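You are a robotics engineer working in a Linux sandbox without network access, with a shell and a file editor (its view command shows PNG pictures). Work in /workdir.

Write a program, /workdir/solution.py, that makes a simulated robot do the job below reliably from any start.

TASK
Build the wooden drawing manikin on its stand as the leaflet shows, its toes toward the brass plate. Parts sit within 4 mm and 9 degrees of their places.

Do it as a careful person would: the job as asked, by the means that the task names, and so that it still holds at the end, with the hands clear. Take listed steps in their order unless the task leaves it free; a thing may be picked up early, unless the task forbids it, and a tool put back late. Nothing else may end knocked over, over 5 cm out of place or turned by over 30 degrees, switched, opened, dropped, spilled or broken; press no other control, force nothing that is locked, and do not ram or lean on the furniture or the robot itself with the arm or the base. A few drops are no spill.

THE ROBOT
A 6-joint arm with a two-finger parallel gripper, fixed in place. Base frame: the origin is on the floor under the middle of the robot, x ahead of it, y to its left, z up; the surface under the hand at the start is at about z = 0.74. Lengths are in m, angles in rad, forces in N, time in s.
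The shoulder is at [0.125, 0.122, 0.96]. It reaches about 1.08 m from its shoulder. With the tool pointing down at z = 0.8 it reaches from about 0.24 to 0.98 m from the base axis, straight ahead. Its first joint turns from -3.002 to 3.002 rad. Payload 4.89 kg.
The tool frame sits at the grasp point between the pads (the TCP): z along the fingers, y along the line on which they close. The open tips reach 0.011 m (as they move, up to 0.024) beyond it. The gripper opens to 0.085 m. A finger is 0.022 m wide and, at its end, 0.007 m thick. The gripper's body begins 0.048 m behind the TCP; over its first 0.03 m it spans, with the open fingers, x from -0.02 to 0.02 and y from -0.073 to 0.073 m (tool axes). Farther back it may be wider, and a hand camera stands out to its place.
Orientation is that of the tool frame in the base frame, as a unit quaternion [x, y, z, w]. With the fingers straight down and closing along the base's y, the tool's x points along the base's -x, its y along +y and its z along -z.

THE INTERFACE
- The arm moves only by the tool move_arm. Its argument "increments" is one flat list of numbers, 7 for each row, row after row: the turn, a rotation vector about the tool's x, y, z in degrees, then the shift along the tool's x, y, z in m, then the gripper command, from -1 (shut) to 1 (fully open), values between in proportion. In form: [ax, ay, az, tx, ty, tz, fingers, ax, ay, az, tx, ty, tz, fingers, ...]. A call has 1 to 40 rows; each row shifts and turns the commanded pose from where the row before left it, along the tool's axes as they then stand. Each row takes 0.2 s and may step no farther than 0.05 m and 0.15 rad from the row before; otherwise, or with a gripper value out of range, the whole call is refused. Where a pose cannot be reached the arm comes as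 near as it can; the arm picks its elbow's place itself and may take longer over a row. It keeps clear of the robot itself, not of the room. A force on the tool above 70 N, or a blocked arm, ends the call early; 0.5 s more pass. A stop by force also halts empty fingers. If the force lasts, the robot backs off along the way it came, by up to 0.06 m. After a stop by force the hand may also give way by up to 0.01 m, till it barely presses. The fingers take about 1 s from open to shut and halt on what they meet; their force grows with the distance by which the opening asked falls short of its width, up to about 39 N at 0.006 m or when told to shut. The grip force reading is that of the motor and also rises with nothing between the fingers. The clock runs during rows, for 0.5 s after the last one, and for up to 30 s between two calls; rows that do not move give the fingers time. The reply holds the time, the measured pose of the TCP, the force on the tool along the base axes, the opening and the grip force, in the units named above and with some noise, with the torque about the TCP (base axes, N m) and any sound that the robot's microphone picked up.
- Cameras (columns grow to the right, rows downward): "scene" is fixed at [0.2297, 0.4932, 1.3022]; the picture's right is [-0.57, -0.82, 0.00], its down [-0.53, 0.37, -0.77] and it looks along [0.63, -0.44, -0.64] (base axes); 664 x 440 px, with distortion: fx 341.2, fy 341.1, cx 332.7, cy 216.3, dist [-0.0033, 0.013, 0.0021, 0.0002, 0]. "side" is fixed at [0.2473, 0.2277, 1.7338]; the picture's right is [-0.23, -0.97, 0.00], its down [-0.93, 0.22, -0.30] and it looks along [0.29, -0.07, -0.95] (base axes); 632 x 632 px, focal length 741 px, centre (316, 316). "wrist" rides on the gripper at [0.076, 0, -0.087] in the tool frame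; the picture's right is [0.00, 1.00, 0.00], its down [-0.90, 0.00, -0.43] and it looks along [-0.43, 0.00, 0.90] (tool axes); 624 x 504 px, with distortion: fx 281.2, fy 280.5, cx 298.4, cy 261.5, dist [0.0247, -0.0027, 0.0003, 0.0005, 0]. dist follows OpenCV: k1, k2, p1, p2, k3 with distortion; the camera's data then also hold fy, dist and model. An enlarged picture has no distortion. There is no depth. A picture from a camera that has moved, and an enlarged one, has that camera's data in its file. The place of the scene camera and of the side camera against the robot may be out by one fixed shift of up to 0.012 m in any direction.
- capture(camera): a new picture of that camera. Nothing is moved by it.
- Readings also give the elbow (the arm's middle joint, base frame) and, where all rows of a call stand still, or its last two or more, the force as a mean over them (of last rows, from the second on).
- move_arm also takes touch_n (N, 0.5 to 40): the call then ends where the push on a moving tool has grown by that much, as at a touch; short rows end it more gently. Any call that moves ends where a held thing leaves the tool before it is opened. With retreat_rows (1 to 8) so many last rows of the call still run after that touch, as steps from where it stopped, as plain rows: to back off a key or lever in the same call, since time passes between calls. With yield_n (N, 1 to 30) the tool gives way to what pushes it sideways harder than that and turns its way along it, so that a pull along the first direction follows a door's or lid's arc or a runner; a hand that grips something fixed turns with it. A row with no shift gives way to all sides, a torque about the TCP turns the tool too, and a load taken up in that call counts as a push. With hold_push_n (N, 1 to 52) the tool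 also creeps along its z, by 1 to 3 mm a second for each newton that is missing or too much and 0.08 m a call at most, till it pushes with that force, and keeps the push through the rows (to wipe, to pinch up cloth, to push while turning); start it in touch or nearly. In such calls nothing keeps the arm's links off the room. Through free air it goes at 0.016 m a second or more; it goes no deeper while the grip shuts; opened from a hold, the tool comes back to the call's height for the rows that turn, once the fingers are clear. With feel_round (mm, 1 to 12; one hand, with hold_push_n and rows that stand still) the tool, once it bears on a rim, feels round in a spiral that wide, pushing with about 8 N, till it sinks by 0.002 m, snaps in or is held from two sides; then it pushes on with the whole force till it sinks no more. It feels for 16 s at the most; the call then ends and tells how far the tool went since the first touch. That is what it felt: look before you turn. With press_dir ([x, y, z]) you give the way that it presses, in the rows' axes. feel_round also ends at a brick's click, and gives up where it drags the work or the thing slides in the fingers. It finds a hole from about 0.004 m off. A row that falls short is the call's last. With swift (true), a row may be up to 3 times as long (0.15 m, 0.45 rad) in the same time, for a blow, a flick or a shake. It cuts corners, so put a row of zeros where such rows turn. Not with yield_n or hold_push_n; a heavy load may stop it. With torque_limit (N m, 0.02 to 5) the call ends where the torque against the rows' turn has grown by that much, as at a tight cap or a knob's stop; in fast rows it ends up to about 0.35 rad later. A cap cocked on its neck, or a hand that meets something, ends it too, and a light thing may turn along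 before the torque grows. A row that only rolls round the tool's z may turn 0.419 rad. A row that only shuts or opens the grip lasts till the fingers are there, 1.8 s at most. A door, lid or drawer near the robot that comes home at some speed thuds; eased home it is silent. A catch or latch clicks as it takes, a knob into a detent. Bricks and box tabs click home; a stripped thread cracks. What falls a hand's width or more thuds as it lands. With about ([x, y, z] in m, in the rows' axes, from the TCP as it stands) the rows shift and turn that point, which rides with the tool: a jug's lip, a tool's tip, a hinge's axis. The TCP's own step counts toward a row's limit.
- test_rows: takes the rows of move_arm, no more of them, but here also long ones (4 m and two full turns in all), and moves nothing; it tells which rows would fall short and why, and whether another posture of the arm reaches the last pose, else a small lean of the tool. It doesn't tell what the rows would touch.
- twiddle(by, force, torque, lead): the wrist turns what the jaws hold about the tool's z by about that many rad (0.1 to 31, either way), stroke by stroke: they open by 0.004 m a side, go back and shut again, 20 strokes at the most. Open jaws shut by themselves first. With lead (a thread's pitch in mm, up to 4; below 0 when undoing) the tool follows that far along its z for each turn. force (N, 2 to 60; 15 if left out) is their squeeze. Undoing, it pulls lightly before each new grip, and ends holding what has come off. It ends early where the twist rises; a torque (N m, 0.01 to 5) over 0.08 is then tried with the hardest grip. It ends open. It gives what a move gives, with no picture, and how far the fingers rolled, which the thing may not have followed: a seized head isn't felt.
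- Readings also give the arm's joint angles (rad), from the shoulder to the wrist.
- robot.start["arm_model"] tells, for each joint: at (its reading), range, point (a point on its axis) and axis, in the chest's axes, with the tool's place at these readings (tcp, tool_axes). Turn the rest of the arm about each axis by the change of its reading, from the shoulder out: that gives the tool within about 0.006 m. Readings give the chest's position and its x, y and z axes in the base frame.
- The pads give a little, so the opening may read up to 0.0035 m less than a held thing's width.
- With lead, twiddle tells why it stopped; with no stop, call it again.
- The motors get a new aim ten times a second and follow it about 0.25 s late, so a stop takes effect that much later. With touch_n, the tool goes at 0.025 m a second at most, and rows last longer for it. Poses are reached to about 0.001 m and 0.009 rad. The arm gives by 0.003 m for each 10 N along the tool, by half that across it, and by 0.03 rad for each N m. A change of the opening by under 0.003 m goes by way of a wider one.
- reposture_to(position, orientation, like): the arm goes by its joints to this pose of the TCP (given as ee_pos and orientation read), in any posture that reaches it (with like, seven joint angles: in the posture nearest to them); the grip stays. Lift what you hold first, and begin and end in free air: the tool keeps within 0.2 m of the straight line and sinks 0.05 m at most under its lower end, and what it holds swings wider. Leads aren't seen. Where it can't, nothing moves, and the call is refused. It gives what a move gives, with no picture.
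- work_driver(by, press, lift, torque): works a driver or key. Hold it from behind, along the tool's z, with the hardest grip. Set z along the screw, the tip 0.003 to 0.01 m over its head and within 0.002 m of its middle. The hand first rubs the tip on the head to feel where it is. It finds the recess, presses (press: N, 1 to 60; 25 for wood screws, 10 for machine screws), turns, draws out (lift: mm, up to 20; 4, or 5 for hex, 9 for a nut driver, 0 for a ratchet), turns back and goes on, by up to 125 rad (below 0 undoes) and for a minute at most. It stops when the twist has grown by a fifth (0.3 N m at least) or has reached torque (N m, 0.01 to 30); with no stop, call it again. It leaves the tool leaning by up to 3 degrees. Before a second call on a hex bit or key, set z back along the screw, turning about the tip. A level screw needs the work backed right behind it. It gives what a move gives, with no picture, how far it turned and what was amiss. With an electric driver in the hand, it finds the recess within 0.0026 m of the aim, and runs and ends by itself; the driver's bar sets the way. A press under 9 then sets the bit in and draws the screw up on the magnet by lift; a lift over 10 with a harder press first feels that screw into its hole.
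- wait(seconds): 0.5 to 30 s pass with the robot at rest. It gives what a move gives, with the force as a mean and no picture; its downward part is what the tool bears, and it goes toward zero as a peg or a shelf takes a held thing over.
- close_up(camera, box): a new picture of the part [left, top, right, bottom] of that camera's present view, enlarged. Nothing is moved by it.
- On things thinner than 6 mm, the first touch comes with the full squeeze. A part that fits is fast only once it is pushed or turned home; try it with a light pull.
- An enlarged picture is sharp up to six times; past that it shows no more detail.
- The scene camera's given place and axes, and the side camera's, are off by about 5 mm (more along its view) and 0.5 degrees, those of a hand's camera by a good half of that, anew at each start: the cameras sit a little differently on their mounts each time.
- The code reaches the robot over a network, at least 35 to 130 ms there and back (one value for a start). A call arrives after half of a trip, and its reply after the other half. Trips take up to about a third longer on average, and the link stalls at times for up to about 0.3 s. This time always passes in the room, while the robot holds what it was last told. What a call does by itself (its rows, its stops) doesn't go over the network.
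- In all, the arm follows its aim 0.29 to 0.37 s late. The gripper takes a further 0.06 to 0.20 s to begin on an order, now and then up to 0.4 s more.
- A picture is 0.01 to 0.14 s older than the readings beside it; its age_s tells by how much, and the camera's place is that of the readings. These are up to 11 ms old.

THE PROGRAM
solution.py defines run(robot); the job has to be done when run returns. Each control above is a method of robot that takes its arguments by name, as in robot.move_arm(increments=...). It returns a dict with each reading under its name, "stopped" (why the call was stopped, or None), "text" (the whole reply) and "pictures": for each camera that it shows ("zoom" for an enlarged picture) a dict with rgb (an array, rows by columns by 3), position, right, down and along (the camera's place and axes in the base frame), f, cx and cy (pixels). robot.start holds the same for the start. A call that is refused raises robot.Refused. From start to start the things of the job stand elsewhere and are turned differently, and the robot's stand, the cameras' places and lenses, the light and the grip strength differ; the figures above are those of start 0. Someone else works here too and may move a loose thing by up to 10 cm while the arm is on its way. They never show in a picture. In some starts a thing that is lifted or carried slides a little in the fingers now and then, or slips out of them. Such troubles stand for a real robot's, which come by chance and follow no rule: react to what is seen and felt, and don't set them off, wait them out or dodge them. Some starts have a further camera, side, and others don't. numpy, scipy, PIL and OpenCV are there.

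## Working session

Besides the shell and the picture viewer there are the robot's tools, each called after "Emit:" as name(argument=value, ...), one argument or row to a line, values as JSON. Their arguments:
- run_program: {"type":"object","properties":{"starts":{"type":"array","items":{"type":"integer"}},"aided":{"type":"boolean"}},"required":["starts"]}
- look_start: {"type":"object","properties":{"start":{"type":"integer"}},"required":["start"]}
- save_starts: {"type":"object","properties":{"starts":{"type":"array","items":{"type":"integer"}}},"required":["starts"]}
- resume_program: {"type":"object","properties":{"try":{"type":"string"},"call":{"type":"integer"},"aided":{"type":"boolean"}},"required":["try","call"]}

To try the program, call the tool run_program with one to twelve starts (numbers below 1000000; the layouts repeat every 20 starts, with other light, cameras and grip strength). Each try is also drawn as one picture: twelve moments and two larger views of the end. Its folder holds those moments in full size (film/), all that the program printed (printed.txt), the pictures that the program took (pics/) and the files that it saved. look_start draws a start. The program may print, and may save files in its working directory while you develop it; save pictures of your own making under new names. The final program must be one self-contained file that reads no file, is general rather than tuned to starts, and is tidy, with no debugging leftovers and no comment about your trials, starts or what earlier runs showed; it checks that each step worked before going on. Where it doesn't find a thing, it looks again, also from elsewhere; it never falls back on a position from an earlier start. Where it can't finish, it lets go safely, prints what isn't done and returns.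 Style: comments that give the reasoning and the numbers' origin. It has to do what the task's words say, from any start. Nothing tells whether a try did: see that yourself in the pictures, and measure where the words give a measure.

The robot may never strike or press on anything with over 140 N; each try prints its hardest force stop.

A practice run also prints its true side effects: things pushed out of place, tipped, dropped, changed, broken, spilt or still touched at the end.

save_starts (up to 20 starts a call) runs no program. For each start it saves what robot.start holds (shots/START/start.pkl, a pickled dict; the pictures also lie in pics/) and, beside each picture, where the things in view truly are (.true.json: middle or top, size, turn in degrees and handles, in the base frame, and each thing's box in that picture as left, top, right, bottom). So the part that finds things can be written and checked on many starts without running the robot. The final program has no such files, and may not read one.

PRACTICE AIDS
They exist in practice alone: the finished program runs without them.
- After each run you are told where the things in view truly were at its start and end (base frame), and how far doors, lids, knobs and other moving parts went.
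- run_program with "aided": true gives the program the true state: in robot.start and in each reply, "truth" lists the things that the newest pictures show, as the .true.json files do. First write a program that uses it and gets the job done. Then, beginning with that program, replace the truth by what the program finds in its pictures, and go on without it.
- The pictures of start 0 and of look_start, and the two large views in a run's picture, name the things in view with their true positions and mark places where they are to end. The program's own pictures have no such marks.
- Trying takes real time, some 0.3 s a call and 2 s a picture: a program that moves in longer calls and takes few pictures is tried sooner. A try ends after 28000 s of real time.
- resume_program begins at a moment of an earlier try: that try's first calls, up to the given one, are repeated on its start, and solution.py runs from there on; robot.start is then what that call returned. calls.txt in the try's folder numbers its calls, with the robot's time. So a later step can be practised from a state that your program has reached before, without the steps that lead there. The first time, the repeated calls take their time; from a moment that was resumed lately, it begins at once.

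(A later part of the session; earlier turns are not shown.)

```bash
cd /workdir; cat src/d_shapes.py src/e_fit.py
```

```text
# ---------------------------------------------------------------- the shapes of the kit
# The sizes were measured from enlarged pictures, to about 0.1 mm. A part's origin is the mouth of its
# socket, its z is up as it sits in the manikin, its x runs from shoulder to shoulder, the toes point to -y.

class Piece:
    """A convex piece of a thing. Edges are looked for only between pieces of different colour."""

    def __init__(self, points, colour):
        self.points, self.colour = np.asarray(points, float), colour
        self.hull = ConvexHull(self.points)
        _, distinct = np.unique(np.round(self.hull.equations, 4), axis=0, return_index=True)
        self.planes = self.hull.equations[distinct]
        self.middle = (self.points.min(0) + self.points.max(0)) / 2
        self.radius = np.linalg.norm(self.points - self.middle, axis=1).max()

    def entry(self, origin, rays):
        """How far along each ray it is entered; infinite for a miss."""
        slope = rays @ self.planes[:, :3].T
        reach = -(self.planes[:, :3] @ origin + self.planes[:, 3]) / np.where(slope == 0, 1e-12, slope)
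        enter = np.where(slope < 0, reach, -np.inf).max(1)
        leave = np.where(slope >= 0, reach, np.inf).min(1)
        return np.where((enter < leave) & (enter > 0), enter, np.inf)

    def skin(self, spacing):
        """Points all over its surface, about spacing apart."""
        points = []
        for corners in self.points[self.hull.simplices]:
            count = int(np.ceil(1.5 * np.linalg.norm(corners - np.roll(corners, 1, 0), axis=1).max() / spacing))
            i, j = np.triu_indices(count + 1)
            points.append(np.c_[i, j - i, count - j] / count @ corners)
        points = np.vstack([self.points] + points)
        return points[np.unique(np.floor(points / spacing), axis=0, return_index=True)[1]]


class Shape:
    def __init__(self, pieces, spacing=2.5):
        self.pieces = pieces
        self.corners = np.vstack([piece.points for piece in pieces])
        self.cloud = np.vstack([piece.skin(spacing) for piece in pieces])
        self.low, self.high = self.corners.min(0), self.corners.max(0)
        self.middle, self.radius = (self.low + self.high) / 2, np.linalg.norm(self.high - self.low) / 2
        volumes = [piece.hull.volume for piece in pieces]
        self.mass_centre = np.average([piece.points.mean(0) for piece in pieces], axis=0, weights=volumes)


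def turned(rings, colour="wood", at=np.eye(4), sides=32, squareness=2.0):
    """A piece through rings (z, radius) or (z, half width, half depth)."""
    angle = np.arange(sides) * 2 * np.pi / sides
    c, s = np.cos(angle), np.sin(angle)
    scale = (abs(c) ** squareness + abs(s) ** squareness) ** (-1 / squareness)
    points = [np.c_[ring[1] * c * scale, ring[-1] * s * scale, np.full(sides, ring[0])] for ring in rings]
    return Piece(moved(at, np.vstack(points)), colour)


def block(rings, colour="wood", at=np.eye(4)):
    """A piece through rectangles (z, half width, half depth)."""
    return Piece(moved(at, [(i * x, j * y, z) for z, x, y in rings for i in (1, -1) for j in (1, -1)]), colour)


def peg(z, x=0):
    return turned([(z - 1, 3), (z + 8.2, 3), (z + 10, 1.6)], at=shift(x, 0, 0), sides=16)


def slot(z):
    return block([(z - 0.1, 2.25, 5.25), (z + 0.02, 2.25, 5.25)], "hole")


def sideways(z):
    return shift(0, 0, z) @ about("y", 90)


def stand_shape():
    pieces = [turned([(0, 70), (16, 70), (20, 65)], "dark", shift(0, -6, 0), sides=48),
              block([(20, 19.7, 5.7), (20.6, 19.7, 5.7)], "brass", shift(0, -56, 0)),
              block([(20, 2, 5), (229, 2, 5), (233, 0.6, 3)], "steel")]
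    for x in (-16, 16):
        pieces += [block([(20, 4, 6), (24, 4, 6), (26, 3.3, 5.3)], at=shift(x, -19, 0)),
                   turned([(20, 3), (48, 3), (50, 1.6)], "steel", shift(x, 0, 0), sides=16)]
    return Shape(pieces, 3.0)


def chest_shape():
    pieces = [turned([(0, 18.9, 12.1), (13.9, 24.2, 14.2), (33.1, 28.7, 16.65), (39.2, 28.8, 16.95),
                      (46.2, 25.3, 15)], squareness=2.6),
              turned([(46, 6.7), (57.15, 6.7)]), peg(57.15)]
    for side in (-1, 1):
        pieces += [turned([(23.3, 4.3), (26, 8.4), (29.7, 10.36), (34.07, 10.96)], at=shift(42 * side, 0, 0)),
                   block([(32, 4, 2.77), (42.6, 4, 2.77), (44.1, 3, 1.77)], at=shift(42 * side, 0, 0)),
                   turned([(25 * side, 4.5), (35 * side, 4.5)], at=sideways(29.2), sides=16)]
    return Shape(pieces)


LEAFLET_LEAN = np.tan(np.radians(30))   # its origin is the middle of its foot, and it leans back toward +y
SOLE = [(4.8, 11.8), (8.8, 6.9), (10.8, -27.1), (5.75, -34.9)]
SHAPES = {
    "stand": stand_shape(),
    "foot": Shape([Piece([(side * x, y, z) for x, y in SOLE for side in (1, -1) for z in (0, 11.7)], "wood"),
                   turned([(11, 6), (13.5, 8), (16.4, 8.5), (18.9, 8.06), (20, 7.05)]),
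                   turned([(19.9, 3.2), (20.02, 3.2)], "hole", sides=16)]),
    "shin": Shape([turned([(0, 7.3), (3, 7.5), (33.4, 9.7), (44.3, 9.2), (46.1, 7.1)]),
                   turned([(46, 6.3), (49, 8.76), (52.5, 9.83), (56.1, 9.15), (58, 7.6)]), peg(58)]),
    "thigh": Shape([turned([(0, 9.27), (3.2, 9.98), (38.1, 12.36), (46.2, 11.25), (48.3, 8.7)]),
                    turned([(48.2, 7.5), (51.35, 10.08), (54.4, 11.02), (58.3, 10), (60, 8.14)], "dark"), peg(60)]),
    "pelvis": Shape([turned([(0, 28.1, 14.7), (2.8, 28.7, 16.06), (11.2, 28.95, 16.1), (24, 25.2, 14),
                             (28, 19.7, 10.9)], squareness=2.6), slot(28)]),
    "waist ball": Shape([turned([(0, 9.6), (3.7, 12.1), (9, 13.2), (14, 12.15), (18, 9.5)]), slot(18)]),
    "chest": chest_shape(),
    "head": Shape([turned([(0, 7.17), (4.5, 10.26), (12.4, 12.8), (21.85, 14.3), (30, 13.45), (36, 10.54),
                           (39.2, 6), (40, 2.5)])]),
    "upper arm": Shape([turned([(0, 10.5), (2.7, 10.96), (8.2, 10.4), (11.95, 8.4), (13.7, 6.35), (15.66, 1.64)]),
                        turned([(8, 5.8), (16, 7.5), (36, 7.5), (47, 5.64)], at=sideways(7.62), sides=24),
                        turned([(0, 5.1), (3.1, 7.5), (8.4, 8.33), (14.57, 6.6)], at=shift(52, 0, 0)),
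                        peg(14.57, 52)]),
    "forearm": Shape([turned([(0, 6.9), (2, 7.06), (13.9, 7.43), (33.8, 5.83), (35.9, 3.93)]),
                      turned([(35.8, 3.3), (38.3, 5.25), (40.8, 3.65)]),
                      turned([(40.8, 4.2, 2.8), (45.7, 7.8, 3.7), (52.7, 8.5, 3.7), (60.9, 7, 2.9), (65, 3, 1.06)],
                             sides=24)]),
    "rack": Shape([block([(0, 90, 60), (12, 90, 60)], "blue")], 4.0),
    "leaflet": Shape([Piece([(x, y, z) for x in (-210, 210) for y, z in ((0, 0), (265 * LEAFLET_LEAN, 265), (195, 0))],
                            "paper")], 12.0),
}


EITHER_WAY, ROUND = (0, 180), range(0, 360, 15)
# The turns about its own z after which a part looks and fits the same.
ALIKE = {"foot": [0], "shin": ROUND, "thigh": ROUND, "pelvis": EITHER_WAY, "waist ball": EITHER_WAY,
         "chest": EITHER_WAY, "head": ROUND, "upper arm": [0], "forearm": EITHER_WAY}


# The ways in which a part can lie: which of its axes is then roughly up. Its first is the way that it sits.
LYING = {"foot": ["+z", "+x", "-x", "-z"], "shin": ["+z", "+y"], "thigh": ["+z", "+y"], "pelvis": ["+z", "+y", "-z"],
         "waist ball": ["+z", "+y", "+x"], "chest": ["+z", "+y"], "head": ["+z", "+y"],
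         "upper arm": ["+z", "+y", "-y"], "forearm": ["+z", "+y"]}


@functools.cache
def rests(kind):
    """The poses in which a part lies still on the plane z = 0, its centre of mass over the origin."""
    shape, poses = SHAPES[kind], []
    corners = shape.corners - shape.mass_centre
    for sign, axis in LYING[kind]:
        up = np.eye(3)["xyz".index(axis)] * (1 if sign == "+" else -1)
        pose = frame(Rotation.align_vectors([[0, 0, 1]], [up])[0].as_matrix())
        for _ in range(100):   # tip it by half degrees for as long as that lowers it more than a facet's edge would
            pose = max([shift(0, 0, 0.002) @ pose] + [about(tip, angle) @ pose for tip in "xy" for angle in (-0.5, 0.5)],
                       key=lambda tipped: moved(tipped, corners)[:, 2].min())
            pose[:3, 3] = 0
        poses.append(shift(0, 0, -moved(pose, corners)[:, 2].min()) @ pose @ shift(*-shape.mass_centre))
    return poses


# Let go with this tilt, a part drops into its rest: about half the angle at which it would tip the other way.
RIGHTS_ITSELF = {"foot": 27, "pelvis": 25, "waist ball": 22, "upper arm": 25, "chest": 10, "head": 8}


def landings(kind, rest):
    """The poses on the plane z = 0 in which a part may be let go so as to end in rest."""
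    tilt = RIGHTS_ITSELF.get(kind)
    poses = [rest] + [rest @ about(axis, sign * tilt) for axis in "xy" for sign in (1, -1) if tilt and abs(rest[2, "xy".index(axis)]) < 0.5]
    return [shift(0, 0, -moved(pose, SHAPES[kind].corners)[:, 2].min()) @ pose for pose in poses]


class Thing:
    """A shape at a pose in the base frame."""

    def __init__(self, kind, pose):
        self.kind, self.shape, self.pose = kind, SHAPES[kind], pose

    @property
    def middle(self):
        return moved(self.pose, self.shape.middle)

    @property
    def corners(self):
        return moved(self.pose, self.shape.corners)


def fingertip(gap):
    """How far the tips reach beyond the TCP: the fingers swing on links 57.5 mm long, from 11 mm when open."""
    return np.sqrt(57.5 ** 2 - (gap / 2 - 5.5) ** 2) - 33


def hand_boxes(gap):
    """The hand as boxes (low corner, high corner) in the tool frame, for its half at y > 0."""
    tip, pad = fingertip(gap), gap / 2
    return np.array([[(-11, pad, tip - 38), (11, pad + 7.5, tip)],                  # pad
                     [(-11, pad + 5, tip - 38), (11, pad + 13, tip - 8)],           # back of the finger
                     [(-14, pad + 1, tip - 55), (14, pad + 31, tip - 36)],          # knuckle
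                     [(-20, pad / 2 + 3, -70), (20, pad + 16, tip - 48)],           # inner link
                     [(-14, pad, -95), (14, 56 + 0.4 * pad, tip - 55)],             # outer link
                     [(-20, -1, -95), (20, 40, -48)],                               # palm
                     [(-38, -1, -175), (38, 42, -78)],                              # body
                     [(-56, -1, -128), (-30, 20, -78)],                             # box on its back
                     [(30, -1, -140), (102, 20, -80)]])                             # camera and bracket


@functools.cache
def finger_pieces(gap):
    """What of the hand its own camera can see, a little oversize."""
    pieces = []
    for low, high in hand_boxes(gap)[:6] + np.array([[-1], [1]]):
        corners = np.array(list(itertools.product(*zip(low, high))))
        pieces += [Piece(corners * [1, side, 1], "hand") for side in (1, -1)]
    return pieces

# ---------------------------------------------------------------- fitting shapes to pictures

def first_hit(pieces, origin, rays):
    """Which of the (piece, pose) each ray meets first; -1 for none."""
    nearest, which = np.full(len(rays), np.inf), np.full(len(rays), -1)
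    rays = rays / np.linalg.norm(rays, axis=1, keepdims=True)
    for index, (piece, pose) in enumerate(pieces):
        offset = moved(pose, piece.middle) - origin
        near = np.flatnonzero(offset @ offset - (rays @ offset) ** 2 < piece.radius ** 2)
        if len(near):
            reach = piece.entry(moved(inverse(pose), origin), rays[near] @ pose[:3, :3])
            closer = reach < nearest[near]
            nearest[near[closer]], which[near[closer]] = reach[closer], index
    return which


def posed(things):
    return [(piece, thing.pose) for thing in things for piece in thing.shape.pieces]


def silhouette(view, camera, pieces):
    mask = np.zeros(view.rgb.shape[:2], np.uint8)
    for piece, pose in pieces:
        points = moved(inverse(camera) @ pose, piece.points)
        if points[:, 2].max() > 15:
            corners = np.clip(view.pixels(points), -3e4, 3e4).round().astype(np.int32)
            cv2.fillConvexPoly(mask, cv2.convexHull(corners), 1)
    return mask


def outline(view, camera, own, others, spacing):
    """Points on the visible edges of the pieces in own: in the base frame, in the picture, normals, colours."""
    found = []
    for index, (piece, pose) in enumerate(own):
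        points = moved(inverse(camera) @ pose, piece.points)
        if points[:, 2].min() < 15:
            continue
        pixels = view.pixels(points)
        ring = cv2.convexHull(pixels.astype(np.float32), returnPoints=False)[:, 0]
        sides = np.roll(pixels[ring], -1, 0) - pixels[ring]
        lengths = np.linalg.norm(sides, axis=1)
        ends = np.cumsum(lengths)
        along = np.arange(spacing / 2, ends[-1], spacing)
        side = np.searchsorted(ends, along)
        share = (1 - (ends[side] - along) / lengths[side])[:, None]
        a, b = points[ring[side]], points[np.roll(ring, -1)[side]]
        share = share / b[:, 2:] / ((1 - share) / a[:, 2:] + share / b[:, 2:])   # perspective
        spots = a + share * (b - a)
        at = view.pixels(spots)
        normals = sides[side, ::-1] * [1, -1] / lengths[side, None]
        normals *= np.sign(((at - pixels[ring].mean(0)) * normals).sum(1))[:, None]
        inside = np.all((at > 4) & (at < view.size - 5), axis=1)
        found.append((spots[inside], at[inside], normals[inside], np.full(inside.sum(), index)))
    if not found:
        return np.zeros((0, 3)), np.zeros((0, 2)), np.zeros((0, 2)), []
    spots, at, normals, index = map(np.concatenate, zip(*found))
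    pieces = own + others + [(piece, view.tool) for piece in finger_pieces(round(view.gap))]
    probes = np.vstack([at - 1.5 * normals, at + 2.5 * normals])
    within, beyond = np.split(first_hit(pieces, camera[:3, 3], view.rays(probes) @ camera[:3, :3].T), 2)
    colours = np.array([piece.colour for piece, _ in pieces] + ["none"])
    seen = (within == index) & (colours[beyond] != colours[index]) & (colours[beyond] != "hand")
    return moved(camera, spots[seen]), at[seen], normals[seen], colours[index[seen]]


def tones(rgb):
    """Yellowness, redness and brightness. Pale wood is yellow by 20 to 35 in light or shade; the rest by about 0."""
    return rgb @ np.array([[-0.6, 1, 1 / 3], [1.6, -1, 1 / 3], [-1, 0, 1 / 3]], np.float32)


# How much it speaks for a colour's edge that its inside is yellower, redder, brighter; or less so than its outside.
# This keeps an outline off the rim of the shadow next to it, which is the sharper edge in brightness alone.
EDGE_SIGNS = {"wood": (1, 0, 0.12, 0, 0, 0.02), "brass": (1, 0, 0.12, 0, 0, 0.02), "dark": (0, 1, 0.02, 0.5, 0, 0.04),
              "hole": (0, 0, 0.03, 0.3, 0, 0.3), "steel": (0, 0, 0.15, 0.5, 0.5, 0.15),
              "blue": (0, 0, 0.02, 0.3, 1, 0.1)}


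def edges_across(view, at, normals, colours, reach):
    """The four clearest edges within reach pixels along each normal: their offsets, and their strengths (0 to 1)."""
    blur = max(0.8, reach / 10)
    picture = cv2.GaussianBlur(view.rgb.astype(np.float32), (0, 0), blur)
    step = 0.6 * blur
    offsets = np.arange(-int(reach / step) - 3, int(reach / step) + 4) * step
    colour = 0
    for aside in (-1.5, 0, 1.5):   # three lines side by side quieten the grain of wood and sensor
        scan = (at + aside * blur * normals[:, ::-1] * [1, -1])[:, None] + offsets[:, None] * normals[:, None]
        colour = colour + cv2.remap(picture, scan.astype(np.float32), None, cv2.INTER_LINEAR,
                                    borderMode=cv2.BORDER_REPLICATE) / 3
    slope = np.linalg.norm(colour[:, 2:] - colour[:, :-2], axis=2)
    inward = tones(colour[:, :-4] - colour[:, 4:])
    signs = np.array([EDGE_SIGNS[name] for name in colours])
    change = (np.maximum(np.dstack([inward, -inward]), 0) * signs[:, None]).sum(2)
    before, here, after = slope[:, :-2], slope[:, 1:-1], slope[:, 2:]
    change = np.where((here > before) & (here >= after), change, 0)
    place = offsets[2:-2] + step * np.clip((before - after) / 2 / np.minimum(before - 2 * here + after, -1e-6), -1, 1)
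    best = np.argsort(-change, axis=1)[:, :4]
    change = np.take_along_axis(change, best, 1)
    strength = change ** 2 / (change ** 2 + 3 ** 2) * change / np.maximum(change[:, :1], 1e-6)
    return np.take_along_axis(place, best, 1), strength


class Fit:
    """Moves a rigid group of things, and if asked the camera's mount, till their edges lie on those in the views.

    freedom is how far the group may be off (x, y, z in mm, then turns about them in degrees), in the axes and
    about the origin of pivot; doubt is how far its edges may be off, in mm. The outcome: change (to be put before
    the things' poses), mount, match (the share of the expected edge that is found in its place), worst (that
    share in the view that agrees least) and points (how many points of the edge were in view).
    """

    def __init__(self, things, others, views, mount, pivot, freedom, doubt, mount_freedom=(0, 0)):
        self.things, self.others, self.views = things, posed(others), views
        self.pivot, self.given_mount = pivot, mount
        # Each view may be off sideways by 0.15 mm (the readings' rounding), its edges by 0.4 px (glare, blur).
        self.scale = np.r_[freedom[:3], np.radians(freedom[3:]), [mount_freedom[0]] * 3,
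                           [np.radians(mount_freedom[1])] * 3, [0.15, 0.15, 0.4] * len(views)]
        self.state = np.zeros(len(self.scale))
        while True:
            self.round(doubt)
            if doubt < 0.3:
                break
            doubt /= 2

    @property
    def change(self):
        return self.pivot @ twist((self.state * self.scale)[:6]) @ inverse(self.pivot)

    @property
    def mount(self):
        return self.given_mount @ twist((self.state * self.scale)[6:12])

    def measure(self, number, doubt):
        """For one view: the edges near the outline, and how the outline moves with the state."""
        view, values = self.views[number], self.state * self.scale
        column = 12 + 3 * number
        camera = view.tool @ self.mount @ shift(*values[column:column + 2], 0)
        own = [(piece, self.change @ pose) for piece, pose in posed(self.things)]
        spots, at, normals, colours = outline(view, camera, own, self.others, 5)
        if len(at) < 5:
            return None
        local = moved(inverse(camera), spots)
        zoom = view.f / local[:, 2]
        pull = zoom[:, None] * np.c_[normals, -(normals * local[:, :2]).sum(1) / local[:, 2]]
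        pivot = self.change @ self.pivot
        turned_pull = pull @ camera[:3, :3].T @ self.pivot[:3, :3]
        slope = np.zeros((len(at), len(values)))
        slope[:, :6] = np.c_[turned_pull, np.cross((spots - pivot[:3, 3]) @ self.pivot[:3, :3], turned_pull)]
        slope[:, 6:12] = -np.c_[pull, np.cross(local, pull)]
        slope[:, column:column + 3] = np.c_[-pull[:, :2], np.ones(len(at))]
        reach = max(3.0, 1.6 * doubt * np.median(zoom))
        offsets, strength = edges_across(view, at + values[column + 2] * normals, normals, colours, reach)
        # The shapes are good to 0.1 mm, an edge to 0.5 px; no view counts for more than 40 independent points.
        noise = np.hypot(0.5, 0.1 * zoom)
        return slope * self.scale, offsets, strength, np.full(len(at), reach), noise, \
            np.full(len(at), min(1, 40 / len(at)))

    def round(self, doubt):
        measured = [m for m in (self.measure(number, doubt) for number in range(len(self.views))) if m]
        self.match, self.worst, self.points = 0.0, 0.0, 0
        if not measured:
            return
        slope, offsets, strength, reach, noise, share = map(np.concatenate, zip(*measured))
        step = np.zeros(len(self.state))
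        for narrowing in (0.6, 0.6, 0.45, 0.45, 0.3, 0.3, 0.2, 0.2):
            # Each point is drawn to its edges by how near and how clear they are; one with none has no say.
            width = np.maximum(narrowing * reach, noise)
            miss = offsets - (slope @ step)[:, None]
            draw = strength * np.exp(-0.5 * (miss / width[:, None]) ** 2)
            total = draw.sum(1) + 1e-9
            weight = share * total / (total + 0.15) / np.maximum(noise, width / 2) ** 2
            normal = slope.T @ (slope * weight[:, None]) + np.eye(len(step))
            step = np.linalg.solve(normal, slope.T @ (weight * (draw * offsets).sum(1) / total) - self.state)
        self.state = self.state + step
        miss = np.abs(offsets - (slope @ step)[:, None])
        found = ((miss < 2 * noise[:, None]) & (strength > 0.2)).any(1)
        self.match, self.points = np.average(found, weights=share), len(found)
        self.worst = min(part.mean() for part in np.split(found, np.cumsum([len(m[0]) for m in measured])[:-1]))


def sharp_edges(view):
    """A map that is 0 off thin edges. On them it is a complex number with twice their angle, so that an edge
    stays the same where light and dark swap, and with a size near 1 for a step of over 5 % in brightness."""
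    picture = cv2.GaussianBlur(view.rgb.astype(np.float32), (0, 0), 1.6)
    square = ((cv2.Sobel(picture, -1, 1, 0) + 1j * cv2.Sobel(picture, -1, 0, 1)) ** 2).mean(2)
    steep, angle = np.sqrt(np.abs(square)), np.angle(square) / 2
    rows, columns = np.indices(steep.shape, np.float32)

    def beside(step):
        return np.maximum(*[cv2.remap(steep, columns + s * np.cos(angle), rows + s * np.sin(angle), cv2.INTER_LINEAR)
                            for s in (-step, step)])

    # Soft shading is as steep 4 px aside. At this blur, Sobel gives twice the height of a step.
    rise = (steep - beside(4)) / 2 / (picture.mean(2) + 25)
    return np.where((steep >= beside(1)) & (rise > 0.025), np.exp(2j * angle) * rise ** 2 / (rise ** 2 + 0.05 ** 2), 0)


def grid(*spans):
    return np.array(list(itertools.product(*[np.linspace(*span) for span in spans])))


def motions(shifts, turns, centre):
    """Poses that turn about centre by rotation vectors in degrees, and then shift."""
    poses = np.tile(np.eye(4), (len(turns), 1, 1))
    poses[:, :3, :3] = Rotation.from_rotvec(np.radians(turns)).as_matrix()
    poses[:, :3, 3] = shifts
    return shift(*centre) @ poses @ shift(*np.negative(centre))


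# Round parts can also roll between the pads, which shows only in their peg or slot:
# (the centre of that roll, its axes, the height above which the part isn't round about them).
ROLLS = {"upper arm": ((26, 0, 7.62), (1, 0, 0), 14.3), "waist ball": ((0, 0, 9), (1, 1, 1), 17.5)}


class Likeness:
    """The sharp edges of a part as it lies in the fingers, as points in the tool frame. A later picture is held
    against these rather than against the shape, whose fit from one close picture may be 2 mm off along the view."""

    def __init__(self, view, mount, thing, grip):
        self.mount, self.grip, self.rolls = mount, grip, ROLLS.get(thing.kind)
        self.distance = np.linalg.norm(moved(grip, thing.shape.middle) - mount[:3, 3])
        part = [(piece, grip) for piece in thing.shape.pieces]
        hand = [(piece, np.eye(4)) for piece in finger_pieces(round(view.gap))]
        margin = int(0.8 * view.f / self.distance) + 1   # the outline may lie 0.8 mm outside the expected one
        edges = sharp_edges(view) * cv2.dilate(silhouette(view, mount, part), np.ones((2 * margin - 1, 1)))
        rows, columns = np.nonzero(edges)
        at, marks = np.c_[columns, rows], edges[rows, columns]

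        def depths(pieces, down=0):
            rays = view.rays(at + (0, down)) @ mount[:3, :3].T
            return np.min([piece.entry(moved(inverse(pose), mount[:3, 3]), rays @ pose[:3, :3])
                           for piece, pose in pieces], axis=0)

        depth, fingers = depths(part), depths(hand)
        depth = np.where(np.isinf(depth) & np.isinf(fingers), np.minimum(depths(part, margin), depths(part, -margin)), depth)
        points = moved(mount, view.rays(at) * np.minimum(depth, 1e4)[:, None]).astype(np.float32)

        def some(weights):
            total = np.cumsum(weights * (depth < fingers) * np.abs(marks))
            chosen = np.searchsorted(total, np.linspace(0.001, 0.999, 300) * total[-1]) if total.any() else []
            return points[chosen], marks[chosen] / np.abs(marks[chosen])

        # The pads let it slide only up and down the picture, so edges that run across count most.
        self.points, self.marks = some(1 + 3 * np.sin(np.angle(marks) / 2) ** 2)
        self.top = some(moved(inverse(grip), points)[:, 2] > self.rolls[2])[0] if self.rolls else []

    def lookup(self, view, picture, blur, points, poses):
        """What picture holds within about blur (mm) of the points, for each of the poses that move them."""
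        blur *= view.f / self.distance
        field = cv2.GaussianBlur(picture.astype(np.float32), (0, 0), blur) * blur * 4
        poses = (inverse(self.mount) @ poses).astype(np.float32)
        at = view.pixels(points @ poses[:, :3, :3].transpose(0, 2, 1) + poses[:, None, :3, 3])
        return cv2.remap(field, at.astype(np.float32), None, cv2.INTER_LINEAR)

    def slide(self, view, edges):
        """The motion along the pads that the part has made since, in the tool frame; None if clearly none."""
        down = unit(-view.tool[2, :3] * (1, 0, 1))

        def best(blur, values):
            """Of rows of (down, level, swing about the middle of the pads)."""
            poses = motions(values[:, :2] @ [down, np.cross(down, (0, 1, 0))], values[:, 2:] * (0, 1, 0), (0, 0, 5))
            found = self.lookup(view, np.dstack([edges.real, edges.imag]), blur, self.points, poses)
            scores = np.clip(found[..., 0] * self.marks.real + found[..., 1] * self.marks.imag, 0, 1).mean(1)
            # Where the picture leaves it open, the likelier motion is the one that gravity would give.
            scores -= np.abs(values) @ (0.002, 0.012, 0.005)
            return scores.max(), values[scores.argmax()], poses[scores.argmax()]

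        score, rough, _ = best(0.4, grid((-6, 18, 41), (-8, 8, 17), (-24, 24, 17)))
        if score < best(0.4, np.zeros((1, 3)))[0] + 0.08:
            return None
        return best(0.15, rough + grid((-1.2, 1.2, 13), (-1.5, 1.5, 13), (-3, 3, 13)))[2]

    def roll(self, view, edges, grip):
        """The roll, in the part's own frame, that it has made on top of having slid to grip; None if clearly none."""
        centre, axes, _ = self.rolls
        top = moved(inverse(self.grip), self.top).astype(np.float32)

        def best(blur, turns):
            poses = motions(0, turns, centre)
            scores = np.minimum(self.lookup(view, np.abs(edges), blur, top, grip @ poses), 1).mean(1)
            scores -= 0.003 * np.linalg.norm(turns, axis=1)
            return scores.max(), turns[scores.argmax()], poses[scores.argmax()]

        score, rough, _ = best(0.3, grid(*[(-36, 36, 25) if axis else (0, 0, 1) for axis in axes]))
        if score < best(0.3, np.zeros((1, 3)))[0] + 0.08:
            return None
        return best(0.15, rough + grid(*[(-3, 3, 9) if axis else (0, 0, 1) for axis in axes]))[2]

    def new_grip(self, view):
        """The part's pose in the tool frame if it has moved in the fingers, else None."""
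        edges = sharp_edges(view)
        slide = self.slide(view, edges) if len(self.points) else None
        grip = self.grip if slide is None else slide @ self.grip
        roll = self.roll(view, edges, grip) if len(self.top) else None
        if roll is not None:
            return grip @ roll
        return None if slide is None else grip
```

```bash
cd /workdir; cat src/f_plan.py src/g_find.py
```

```text
# ---------------------------------------------------------------- keeping clear of things

FAR = 30.0          # clearances are worked out only up to this
CARRY_HEIGHT = 80   # on its way the hand stays this far over the table: over the tallest loose part, wherever it is
CARRY_STEP = 20     # for each row of 0.2 s with a part in the fingers
CUBE = np.array(list(itertools.product((-1, 1), repeat=3)))


def box_distance(points, boxes):
    """The least distance from any of the points to any of the boxes (low corner, high corner)."""
    points = points[np.all((points > boxes[:, 0].min(0) - FAR) & (points < boxes[:, 1].max(0) + FAR), axis=1)]
    if not len(points):
        return FAR
    outside = np.maximum(np.maximum(boxes[:, :1] - points, points - boxes[:, 1:]), 0)
    return min(FAR, np.sqrt((outside ** 2).sum(2).min()))


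def segment_distance(points, a, b):
    share = np.clip((points - a) @ (b - a) / ((b - a) @ (b - a)), 0, 1)
    return np.linalg.norm(points - a - share[..., None] * (b - a), axis=-1)


def box_corners(boxes):
    return (boxes.mean(1)[:, None] + CUBE * (boxes[:, 1:] - boxes[:, :1]) / 2).reshape(-1, 3)


def hand_corners(tool, gap, load=None):
    """The corners of the boxes round the hand and its load, in the base frame."""
    half = box_corners(hand_boxes(gap))
    return moved(tool, np.vstack([half, half * (1, -1, 1)] + ([moved(load.grip, box_corners(load.box))] if load else [])))


def hand_bottom(tool, gap, load=None):
    return hand_corners(tool, gap, load)[:, 2].min()


class Load:
    """A part in the fingers: grip is its pose in the tool frame."""

    def __init__(self, thing, grip, gap):
        self.thing, self.grip, self.gap = thing, grip, gap
        self.likeness = None
        self.box = np.array([[thing.shape.low, thing.shape.high]])


class Room:
    """What is known to stand on the table, and ways for the arm between those things."""

    def __init__(self, kin):
        self.kin = kin
        self.table = 740.0   # as the robot's description gives it, till the stand has been measured
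        self.things = []
        self.built = []      # of these, the stand and what is on it
        self.stand = self.rack = self.leaflet = None

    def clearance(self, tool, gap, load=None, but=None, going_up=False):
        """The room left round arm, hand and load; negative out of reach. With going_up, what is lower doesn't count."""
        q = self.kin.joints(tool)
        if q is None:
            return -1.0
        links, boxes, bottom = self.kin.chain(q)[1], hand_boxes(gap), hand_bottom(tool, gap, load)
        # The robot keeps hand and wrist about 200 mm from its own column, and would fall short of such a pose.
        column = moved(tool, [(0, 0, 0), (100, 0, -100), (0, 0, -self.kin.hand)]) - self.kin.chest[:3, 3]
        if np.hypot(column[:, 0], column[:, 1]).min() < 215 or hand_bottom(tool, gap) < self.table + 0.5:
            return -1.0
        least = FAR
        if self.leaflet:
            # The wall may be right behind the leaflet's prop, and need not be quite parallel to it.
            ends = [moved(tool, (60, 0, -110))] + [end for link in links[2:] for end in link[:2]]
            least = min(least, 170 - 45 - moved(inverse(self.leaflet.pose), ends)[:, 1].max())
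        for thing in self.things:
            if thing is but or (load and thing is load.thing):
                continue
            middle, reach = thing.middle, thing.shape.radius + FAR
            near_links = [link for link in links if segment_distance(middle, *link[:2]) < reach + link[2]]
            if not near_links and np.linalg.norm(middle - moved(tool, (0, 0, -60))) > reach + 135:
                continue
            cloud = moved(thing.pose, thing.shape.cloud)
            if going_up:
                cloud = cloud[cloud[:, 2] > bottom - 0.8]
            if not len(cloud):
                continue
            points = moved(inverse(tool), cloud)
            if load:
                least = min(least, box_distance(moved(inverse(load.grip), points), load.box))
            points[:, 1] = np.abs(points[:, 1])
            least = min(least, box_distance(points, boxes))
            for a, b, radius in near_links:
                least = min(least, segment_distance(cloud[::3], a, b).min() - radius - 10)
        return least

    def keeps_off(self, tool, gap):
        """Whether the hand would be clear of the stand even if someone had shifted it by 100 mm."""
        points = hand_corners(tool, gap) - self.stand.pose[:3, 3]
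        built = np.vstack([thing.corners for thing in self.built]) - self.stand.pose[:3, 3]
        built = built[built[:, 2] > points[:, 2].min() - 15]
        if not len(built):
            return True
        points = points[points[:, 2] < built[:, 2].max() + 15]
        return np.hypot(points[:, 0], points[:, 1]).min() > np.hypot(built[:, 0], built[:, 1]).max() + 115

    def passable(self, tool, gap, load=None):
        return hand_bottom(tool, gap, load) > self.table + CARRY_HEIGHT - 5 and self.clearance(tool, gap, load) > 18

    def way_out(self, corners, gap, load, step):
        """The poses through corners, of which the first may be close to things and the last is in open space; or None.
        A pause at each corner keeps the lagging arm from cutting it."""
        there = self.clearance(corners[0], gap, load, going_up=True)
        least = np.clip(min(there - 1.5, there / 2), -0.5, 10)
        poses = [corners[0]]
        if not self.passable(corners[-1], gap, load):
            return None
        for a, b in zip(corners, corners[1:]):
            if apart(a, b)[0] > 1:
                leg = line(a, b, step)
                if any(self.clearance(pose, gap, load, going_up=b[2, 3] > a[2, 3] - 1) <= least for pose in leg):
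                    return None
                poses += leg + [b] * 2
        return poses

    def exits(self, pose, top, gap):
        """Ways for the empty hand from pose to open space at the height top: straight up, or first a little away
        from the stand; and then as far from the stand as is needed."""
        away = unit((moved(pose, (0, 0, -80)) - self.stand.pose[:3, 3]) * (1, 1, 0) + 1e-6)
        inward = unit((self.kin.chest[:3, 3] - pose[:3, 3]) * (1, 1, 0))
        for aside in (pose, shift(*away * 60) @ pose):
            # Far out, the arm gets higher only by drawing in.
            lifts = [shift(*inward * distance + (0, 0, max(0, top - pose[2, 3]))) @ aside for distance in range(0, 200, 20)]
            raised = next((lift for lift in lifts if self.kin.joints(lift) is not None), pose)
            outs = [shift(*away * distance) @ raised for distance in range(0, 240, 30)]
            outside = next((out for out in outs if self.keeps_off(out, gap)), None)
            way = outside is not None and self.way_out([pose, aside, raised, outside], gap, None, 45)
            if way:
                yield way

    def swings(self, a, b):
        """Ways from a to b: one swing of the joints, or two that go wider round the robot's column."""
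        direct = self.kin.swing(a, b, 45)
        if direct:
            yield direct
            middle = direct[len(direct) // 2]
            middle = shift(*unit((middle[:3, 3] - self.kin.chest[:3, 3]) * (1, 1, 0)) * 130) @ middle
            halves = self.kin.swing(a, middle, 45), self.kin.swing(middle, b, 45)
            if all(halves):
                yield halves[0] + halves[1]

    def routes(self, start, goal, gaps):
        """Clear ways for the empty hand, the lowest first. Each is two lists of poses: through open space, and in
        to the goal. gaps are the fingers' openings for the two."""
        for top in np.arange(min(start[2, 3], goal[2, 3]), self.table + 560, 35):
            outs = list(self.exits(start, top, gaps[0]))
            ins = list(self.exits(goal, top, gaps[1])) if outs else []
            for out, back in itertools.product(outs, ins):
                for across in self.swings(out[-1], back[-1]):
                    if all(self.keeps_off(pose, gaps[0]) and self.passable(pose, gaps[0]) for pose in across):
                        yield out[1:] + across, back[-2::-1]

    def glide(self, a, b, via, load):
        """Clear poses that take the load level and straight from a over the points via to b; or None.
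        The hand turns as in a swing of the joints."""
        qa, qb, middle = self.kin.joints(a), self.kin.joints(b), moved(load.grip, load.thing.shape.middle)
        corners = np.array([moved(a, middle)[:2], *via, moved(b, middle)[:2]])
        lengths = np.r_[0, np.cumsum(np.linalg.norm(np.diff(corners, axis=0), axis=1))]
        count = max(len(self.kin.swing(a, b, 45)), int(lengths[-1] / CARRY_STEP) + 1)
        bottom, poses = hand_bottom(a, load.gap, load), [a]
        for share in np.arange(1, count + 1) / count:
            turn = frame(self.kin.chain(qa + (qb - qa) * share)[0][:3, :3])
            place = [np.interp(share * lengths[-1], lengths, values) for values in corners.T] - moved(turn, middle)[:2]
            pose = shift(*place, bottom - hand_bottom(turn, load.gap, load)) @ turn
            if not self.passable(pose, load.gap, load) or np.abs(self.kin.joints(pose) - self.kin.joints(poses[-1])).max() > 0.5:
                return None
            poses += line(poses[-1], pose, 1.5 * CARRY_STEP)
        return poses[1:]

    def carries(self, start, goal, load):
        """Clear ways with a part in the fingers, as routes gives them. A part that falls from high up or near the
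        table's front edge ends on the floor, so those come first that are low, short and not in front of the stand."""
        gap, stand = load.gap, self.stand.pose[:2, 3]
        front = -self.leaflet.pose[:2, 1]
        around = [moved(about("z", angle), (1, 0, 0))[:2] for angle in range(0, 360, 30)]
        offsets = [np.zeros(2)] + [way * distance for distance in (50, 100, 160) for way in around]
        vias = [[]] + [[stand + way * distance] for distance in (90, 130, 180) for way in around]
        bottoms = [hand_bottom(pose, gap, load) for pose in (start, goal)]

        def corners(end, top, offset):
            """From the start (0) or the goal (1): up and then aside, or aside and then down."""
            pose, rise = (start, goal)[end], top - bottoms[end]
            return [pose, shift(0, 0, rise) @ pose if rise > 30 else shift(*offset, 0) @ pose, shift(*offset, rise) @ pose]

        @functools.cache
        def way_out(end, top, index):
            pose, corner, last = corners(end, top, offsets[index])
            under = shift(*offsets[index], 0) @ pose   # for a hand that has an arm of the manikin over it
            return self.way_out([pose, corner, last], gap, load, CARRY_STEP) \
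                or index and self.way_out([pose, under, last], gap, load, CARRY_STEP)

        def risk(points):
            points = np.array(points)
            weights = points[:, 2] - self.table + 2 * np.maximum(0, (points[:, :2] - stand) @ front)
            return np.linalg.norm(np.diff(points, axis=0), axis=1) @ (weights[1:] + weights[:-1])

        plans = []
        for top in [self.table + CARRY_HEIGHT + more for more in (0, 40, 100, 170, 240, 320)] + bottoms:
            out = next(filter(None, (way_out(0, top, index) for index in range(len(offsets)))), None)
            for index, offset in enumerate(offsets if out else []):
                last = [pose[:3, 3] for pose in corners(1, top, offset)[::-1]]
                plans += [(risk([start[:3, 3], out[-1][:3, 3], *[(*point, last[0][2]) for point in via], *last]),
                           out, top, index, via) for via in vias]
        for _, out, top, index, via in sorted(plans, key=lambda plan: plan[0]):
            back = way_out(1, top, index)
            across = back and self.glide(out[-1], back[-1], via, load)
            if across:
                yield out[1:] + across, back[-2::-1]


# ---------------------------------------------------------------- choosing a grip

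def across(*headings):
    """Frames whose y is a closing line square to a part's z, at these headings; with none given, at any."""
    return [about("z", heading + 90) for heading in headings or range(0, 180, 15)]


ENDWISE = [about("x", 90)]   # along a part's z: good only for moving one that has fallen over out into the open
# Where a part may be gripped: (the point between the pads, its width there, the closing lines, a cost).
# Flat or long faces come first, as they turn a part square to the pads and keep it from tipping. No grip on a foot
# has its socket off the closing line: the push on the pin would swing it round between the pads.
GRIP_SITES = {
    "foot": [((0, -11.55, 8), 46.7, across(90), 0), ((0, -11.55, 2.5), 46.7, across(90), 30),
             ((0, 0, 16.4), 17, across(*range(45, 150, 15)), 45), ((0, 0, 10), 20, ENDWISE, 40)],
    "shin": [((0, 0, 43), 19.6, across(), 0), ((0, 0, 34), 68, ENDWISE, 60)],
    "thigh": [((0, 0, 36), 24.7, across(), 0), ((0, 0, 35), 70, ENDWISE, 60)],
    "pelvis": [((0, 0, 9), 32.2, across(90), 0), ((0, 0, 9), 57.9, across(0), 40), ((0, 0, 14), 28, ENDWISE, 0)],
    "waist ball": [((0, 0, 9), 26.4, across(90), 0), ((0, 0, 9), 26.4, across(), 20), ((0, 0, 9), 18, ENDWISE, 0)],
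    "chest": [((0, 0, 35), 33.9, across(90), 0), ((0, 0, 52), 13.4, across(0), 90), ((0, 0, 33.6), 67.2, ENDWISE, 60)],
    "head": [((0, 0, 22), 28.6, across(), 0), ((0, 0, 20), 40, ENDWISE, 40)],
    "upper arm": [((26, 0, 7.6), 15, across(90), 0), ((0, 0, 6), 21.9, across(75, 90, 105), 30),
                  ((24.7, 0, 7), 71.3, across(0), 70), ((26, 0, 7.6), 15, ENDWISE, 0)],
    "forearm": [((0, 0, 22), 14.9, across(90), 0), ((0, 0, 22), 14.9, across(60, 75, 105, 120), 10),
                ((0, 0, 16), 14.9, across(), 40)],
}
PITCHES = sorted({*range(-180, 180, 10), *range(-135, 180, 90), -35, 35})
TIP_CLEARANCE = 1.8   # of the fingertips over what a part stands on: the arm's 1 mm of error, and some to spare


class Grip:
    """A way to hold a part: tool is the TCP's pose in the part's frame."""

    def __init__(self, tool, width, cost):
        self.tool, self.width, self.cost = tool, width, cost


def pad_spots(width):
    """Where on the pads a site may lie, as (cost, x, z) in the tool frame, the best first. Their middle, 5 mm beyond
    the TCP, holds best; but near the table only their lower corner gets to the site."""
    spots = []
    for x, inset in itertools.product((0, -3, 3, -6, 6, -8, 8, -10, 10), np.arange(1, fingertip(width) - 5)):
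        z, cost = fingertip(width) - inset, 0.1 * x ** 2 + 12 * max(0, 3 - min(inset, 11 - abs(x)))
        spots.append((np.hypot(2 * x, z - 5) + cost / 3, cost, x, z))
    return [spot[1:] for spot in sorted(spots)]


def grips(thing, end):
    """All the grips that suit a part both as it lies and in the pose end, whatever stands around it."""
    shape, poses = thing.shape, (thing.pose, end)
    ups = np.array([pose[2, :3] for pose in poses])
    for site, width, lines, cost in GRIP_SITES[thing.kind]:
        boxes, heights = hand_boxes(width + 2), (ups @ (site - shape.corners).T).max(1)
        corners, spots = hand_corners(np.eye(4), width - 2), np.array(pad_spots(width))
        for closing, side, pitch in itertools.product(lines, (0, 180), PITCHES):
            incline = np.abs(ups @ closing[:3, 1]).max()
            if incline > 0.6:
                continue
            turn = closing @ pointing(side, pitch)
            tool_ups = ups @ turn[:3, :3]
            slants = np.degrees(np.arccos(np.clip(-tool_ups[:, 2], -1, 1)))
            if slants.max() > 52:
                continue
            lifts = TIP_CLEARANCE - heights - (tool_ups @ corners.T).min(1)
            deepest, extra = 0, 0.015 * np.mean(slants ** 2) + 150 * incline
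            for spot_cost, x, z in spots[np.all(spots[:, 1:] @ tool_ups[:, ::2].T <= -lifts, axis=1)]:
                if z < deepest:
                    continue
                tool = shift(*site) @ turn @ shift(-x, 0, -z)
                points = moved(inverse(tool), shape.cloud)
                points[:, 1] = np.abs(points[:, 1])
                if box_distance(points, boxes[:3]) > 0.2 and box_distance(points, boxes[3:]) > 2.5:
                    yield Grip(tool, width, cost + extra + spot_cost)
                    if deepest or lean_of(thing.pose) < 5:
                        break
                    # A part that has fallen over may lie where there is room only for the fingers' tips.
                    deepest, extra = max(z + 3, fingertip(width) - 5), extra + 25


def along_pads(tool, rise):
    """The pose higher by rise that open fingers get to without touching what is between them."""
    way = (0, 0, 1) - tool[2, 1] * tool[:3, 1]
    return shift(*way * rise / way[2]) @ tool


def crowding(clearance):
    """The cost of little room: 2 mm is the least that the arm's error allows, 12 mm is as good as free."""
    return 100 * np.exp(-clearance / 3.5) if clearance > 2 else np.inf


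# ---------------------------------------------------------------- finding things in pictures

def shades(view):
    """Yellowness and redness as shares of the brightness, so that a shadow changes neither; and the brightness."""
    yellow, red, bright = cv2.split(tones(cv2.GaussianBlur(view.rgb.astype(np.float32), (0, 0), 1)))
    return yellow / (bright + 20), red / (bright + 20), bright


def on_plane(view, camera, pixel, height):
    ray = camera[:3, :3] @ view.rays(np.array([pixel]))[0]
    return camera[:3, 3] + ray * (height - camera[2, 3]) / min(ray[2], -1e-6)


def sample(view, camera, picture, points):
    """What picture, made from view, holds at an array of points (rows, columns, 3); 0 outside it."""
    at = view.pixels(moved(inverse(camera), points)).astype(np.float32)
    return cv2.remap(picture.astype(np.float32), at, None, cv2.INTER_LINEAR)


def level_grid(middle, half, step):
    x, y = np.meshgrid(*[np.arange(-half, half + step, step)] * 2)
    return np.dstack([x, y, 0 * x]) + middle


def hidden(view, camera, things):
    """Where the fingers and these things are in the picture."""
    return silhouette(view, camera, posed(things) + [(piece, view.tool) for piece in finger_pieces(round(view.gap))])


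def spot_stand(views, mount, table):
    """The middle of the stand's disc, the only dark red one of that size, or None."""
    radius = np.linalg.norm(level_grid((0, 0, 0), 96, 3), axis=2)
    disc, ring = radius < 69, (radius > 72) & (radius < 90)
    kernel = (disc / disc.sum() - ring / ring.sum()).astype(np.float32)
    found = []
    for view in views:
        camera = view.tool @ mount
        yellow, red, _ = shades(view)
        grid = level_grid((*camera[:2, 3], table + 18), 600, 3)
        score = cv2.filter2D(sample(view, camera, red - yellow > 0.2, grid), -1, kernel)
        found.append((score.max(), grid.reshape(-1, 3)[score.argmax()]))
    best, middle = max(found, key=lambda peak: peak[0], default=(0, None))
    if best < 0.45:   # plate, rod, gloss and what is built on it hide up to half of it
        return None
    return np.mean([peak for score, peak in found if score > 0.85 * best and np.linalg.norm(peak - middle) < 30], 0)


def stand_pose(views, mount, middle, table):
    """The stand's rough pose: turned so that its plate, yellow or glaring white, covers what is least red."""
    plate = level_grid((0, -50, 0), 16, 2)[6:11]
    yaws, scores = np.arange(0, 360, 3), 0
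    for view in views:
        yellow, red, _ = shades(view)
        points = np.array([moved(upright(middle, yaw), plate + (0, 0, 2)).reshape(-1, 3) for yaw in yaws])
        scores = scores + np.minimum(sample(view, view.tool @ mount, yellow - red, points), -0.1).mean(1)
    return upright((*middle[:2], table), yaws[np.argmax(scores)]) @ shift(0, 6, 0)


def table_colour(views, mount, middle):
    """The colour round the stand. The table is grey, so this tells the camera's cast."""
    angle = np.linspace(0, 2 * np.pi, 200)
    ring = np.array([np.c_[np.cos(angle), np.sin(angle), 0 * angle] * radius for radius in (85, 95, 105)]) + middle
    colours = np.vstack([sample(view, view.tool @ mount, view.rgb, ring).reshape(-1, 3) for view in views])
    colours = colours[(colours.min(1) > 70) & (colours.max(1) < 235)]
    return np.median(colours / colours.mean(1, keepdims=True), axis=0) if len(colours) else np.ones(3)


def triangulated(views, mount):
    """Points in space, from the features that pairs of views share."""
    sift, matcher, found, points = cv2.SIFT_create(contrastThreshold=0.02), cv2.BFMatcher(), [], [np.zeros((0, 3))]
    for view in views:
        camera = view.tool @ mount
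        keys, marks = sift.detectAndCompute(cv2.cvtColor(view.rgb, cv2.COLOR_RGB2GRAY), 1 - hidden(view, camera, []))
        if len(keys) > 1:
            rays = view.rays(np.array([key.pt for key in keys])) @ camera[:3, :3].T
            found.append((camera[:3, 3], rays / np.linalg.norm(rays, axis=1, keepdims=True), marks))
    for (a, rays_a, marks_a), (b, rays_b, marks_b) in itertools.combinations(found, 2):
        pairs = np.array([(m.queryIdx, m.trainIdx) for m, n in matcher.knnMatch(marks_a, marks_b, k=2)
                          if m.distance < 0.85 * n.distance]).reshape(-1, 2).astype(int)
        u, v = rays_a[pairs[:, 0]], rays_b[pairs[:, 1]]
        cosine = (u * v).sum(1)
        on_u = a + u * ((u @ (b - a) - cosine * (v @ (b - a))) / (1 - cosine ** 2 + 1e-9))[:, None]
        on_v = b + v * np.maximum(((on_u - b) * v).sum(1), 0)[:, None]
        # The rays must meet within what 0.4 degrees of error in the mount allow, at an angle of 8 degrees or more.
        points.append(on_u[(np.linalg.norm(on_u - on_v, axis=1) < 5) & (cosine < 0.99)])
    return np.vstack(points)


def spot_leaflet(views, mount, stand):
    """The pose of the leaflet behind the stand, a leaning sheet full of print; and how much of its width was seen."""
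    points = triangulated(views, mount) - stand
    points = points[(points[:, 2] > 15) & (points[:, 2] < 280) & (np.linalg.norm(points[:, :2], axis=1) < 700)]
    best = np.zeros(len(points), bool), 0
    # Its front faces the robot's side, and the stand is in front of it.
    for yaw in np.degrees(np.arctan2(stand[1], stand[0])) - 90 + np.arange(-70, 70):
        along, back, up = moved(about("z", -yaw), points).T
        foot = back - LEAFLET_LEAN * up
        for at in range(80, 600, 4):
            on = (abs(foot - at) < 8) & (abs(along) < 550)
            if on.sum() > best[0].sum():
                best = on, yaw
    on, yaw = best
    if on.sum() < 15 or np.ptp(points[on, 2]) < 60:
        return None, 0
    along, back, up = moved(about("z", -yaw), points[on]).T
    middle = max(along, key=lambda x: (abs(along - x) < 200).sum())
    ends = np.percentile(along[abs(along - middle) < 300], [1, 99])
    return upright(stand, yaw) @ shift(ends.mean(), np.median(back - LEAFLET_LEAN * up), 0), ends[1] - ends[0]


def spot_rack(view, camera, table):
    """The pose of the rack, a blue board of 180 x 120 mm, or None."""
    yellow, red, _ = shades(view)
    grid = level_grid((*camera[:2, 3], table + 10), 500, 2)
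    # Yellowness plus 1.6 times redness is red less blue.
    blue = (sample(view, camera, yellow + 1.6 * red < -0.11, grid) > 0.5).astype(np.uint8)
    blue = cv2.morphologyEx(cv2.morphologyEx(blue, cv2.MORPH_OPEN, np.ones((3, 3))), cv2.MORPH_CLOSE, np.ones((9, 9)))
    for contour in cv2.findContours(blue, cv2.RETR_EXTERNAL, cv2.CHAIN_APPROX_SIMPLE)[0]:
        (x, y), (a, b), angle = cv2.minAreaRect(contour * 2)
        if abs(max(a, b) - 180) < 15 and abs(min(a, b) - 120) < 15 and cv2.contourArea(contour * 2) > 0.6 * a * b:
            return upright((*grid[0, 0, :2] + (x, y), table), angle + 90 * (a < b))
    return None


def wood_mask(view, zoom, stand=0):
    """Where wood shows, at zoom pixels to the mm; within the mask stand, which is dark wood itself, only pale wood."""
    yellow, red, bright = shades(view)
    dark = red - yellow > 0.2
    # The paint specks on table and rack are yellow too, but greenish.
    pale = (yellow > 0.075) & (red > -0.02) & ~dark
    # A flat top in full light glares cream or white: it is brighter than all that is more than 35 mm wide round it.
    glare = (cv2.morphologyEx(bright, cv2.MORPH_TOPHAT, np.ones((int(35 * zoom),) * 2)) > 14) \
        & ((bright > 225) | (bright > 180) & (yellow > 0.035) & (red > -0.04))
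    wood = (pale | glare | dark & (stand == 0)).astype(np.uint8)
    return cv2.morphologyEx(cv2.morphologyEx(wood, cv2.MORPH_OPEN, np.ones((3, 3))), cv2.MORPH_CLOSE, np.ones((3, 3)))


def centroid(mask):
    moments = cv2.moments(mask)
    return np.array([moments["m10"], moments["m01"]]) / max(moments["m00"], 1e-9)


class Patch:
    """Wood that nothing known accounts for: mask is where it is in the view, covered where known things are."""

    def __init__(self, view, camera, mask, covered, height):
        self.view, self.camera, self.mask, self.free = view, camera, mask, 1 - covered
        self.middle = centroid(mask)
        self.place = on_plane(view, camera, self.middle, height)
        x, y, z = moved(inverse(camera), self.place)
        self.area = cv2.countNonZero(mask) * (z / view.f) ** 2 * z / np.linalg.norm((x, y, z))

    def cover(self, thing):
        return silhouette(self.view, self.camera, posed([thing])) & self.free

    def overlap(self, thing):
        mask = self.cover(thing)
        return cv2.countNonZero(mask & self.mask) / cv2.countNonZero(mask | self.mask)


def guesses(patch, kinds, ground):
    """The parts that a patch may be, lying flat at the height ground."""
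    found = []
    for kind in kinds:
        for rest in rests(kind):
            height = ground + moved(rest, SHAPES[kind].mass_centre)[2]
            spot, turned_ways = on_plane(patch.view, patch.camera, patch.middle, height), []
            for yaw in range(0, 360 // len(ALIKE[kind]) if lean_of(rest) < 5 else 360, 10):
                thing = Thing(kind, upright((*spot[:2], ground), yaw) @ rest)
                mask = patch.cover(thing)
                if not 0.45 < cv2.countNonZero(mask) / cv2.countNonZero(patch.mask) < 2.2:
                    break
                thing.pose = shift(*spot - on_plane(patch.view, patch.camera, centroid(mask), height)) @ thing.pose
                turned_ways.append((patch.overlap(thing), yaw, thing))
            kept = []
            for share, yaw, thing in sorted(turned_ways, key=lambda way: -way[0]):
                if all(abs(wrapped(yaw - other)) > 25 and share > better - 0.06 for better, other, _ in kept):
                    kept.append((share, yaw, thing))
            found += kept
    best = max([0.75] + [share for share, _, _ in found])
    return [thing for share, _, thing in found if share > best - 0.15]


def leaning_guesses(patches, kind):
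    """A part that leans on something may lie any way: the poses that best cover its patches in several views."""
    random, centre = np.random.default_rng(0), SHAPES[kind].mass_centre
    # How a shift in space moves a point that is seen at a patch's middle, in mm across the picture.
    slopes = [np.c_[np.eye(2), -patch.view.rays(patch.middle[None])[0, :2]] @ patch.camera[:3, :3].T for patch in patches]
    solve = np.linalg.pinv(np.vstack(slopes))
    place = solve @ np.concatenate([slope @ patch.camera[:3, 3] for slope, patch in zip(slopes, patches)])

    def centred(pose):
        masks = [patch.cover(Thing(kind, pose)) for patch in patches]
        misses = [(patch.middle - centroid(mask)) * moved(inverse(patch.camera), place)[2] / patch.view.f * mask.any()
                  for patch, mask in zip(patches, masks)]
        thing = Thing(kind, shift(*solve @ np.concatenate(misses)) @ pose)
        return np.mean([patch.overlap(thing) for patch in patches]), thing

    turns = Rotation.from_quat(random.normal(size=(600, 4))).as_matrix()
    found = sorted((centred(frame(turn, place) @ shift(*-centre)) for turn in turns), key=lambda pair: -pair[0])[:14]
    for spread in (16, 12, 8, 6, 4, 3):
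        for index, _ in itertools.product(range(len(found)), range(10)):
            turned_pose = found[index][1].pose @ motions(0, random.normal(0, spread, (1, 3)), centre)[0]
            found[index] = max(found[index], centred(turned_pose), key=lambda pair: pair[0])
        found = [pair for pair in found if pair[0] > max(share for share, _ in found) - 0.03 - spread / 200]
    return [thing for _, thing in found]


def presence(view, camera, thing, things):
    """The share of a part's silhouette that is wood in the picture; 1 where too little of it is in view to tell."""
    at = view.pixels(moved(inverse(camera), thing.corners))
    if at.min() < 0 or np.any(at.max(0) >= view.size):
        return 1.0
    mask = silhouette(view, camera, posed([thing]))
    free = mask & ~hidden(view, camera, [other for other in things if other is not thing and other.kind != "rack"])
    if cv2.countNonZero(free) < 0.6 * cv2.countNonZero(mask):
        return 1.0
    wood = wood_mask(view, view.f / np.linalg.norm(thing.middle - camera[:3, 3]))
    return cv2.countNonZero(free & wood) / cv2.countNonZero(free)
```

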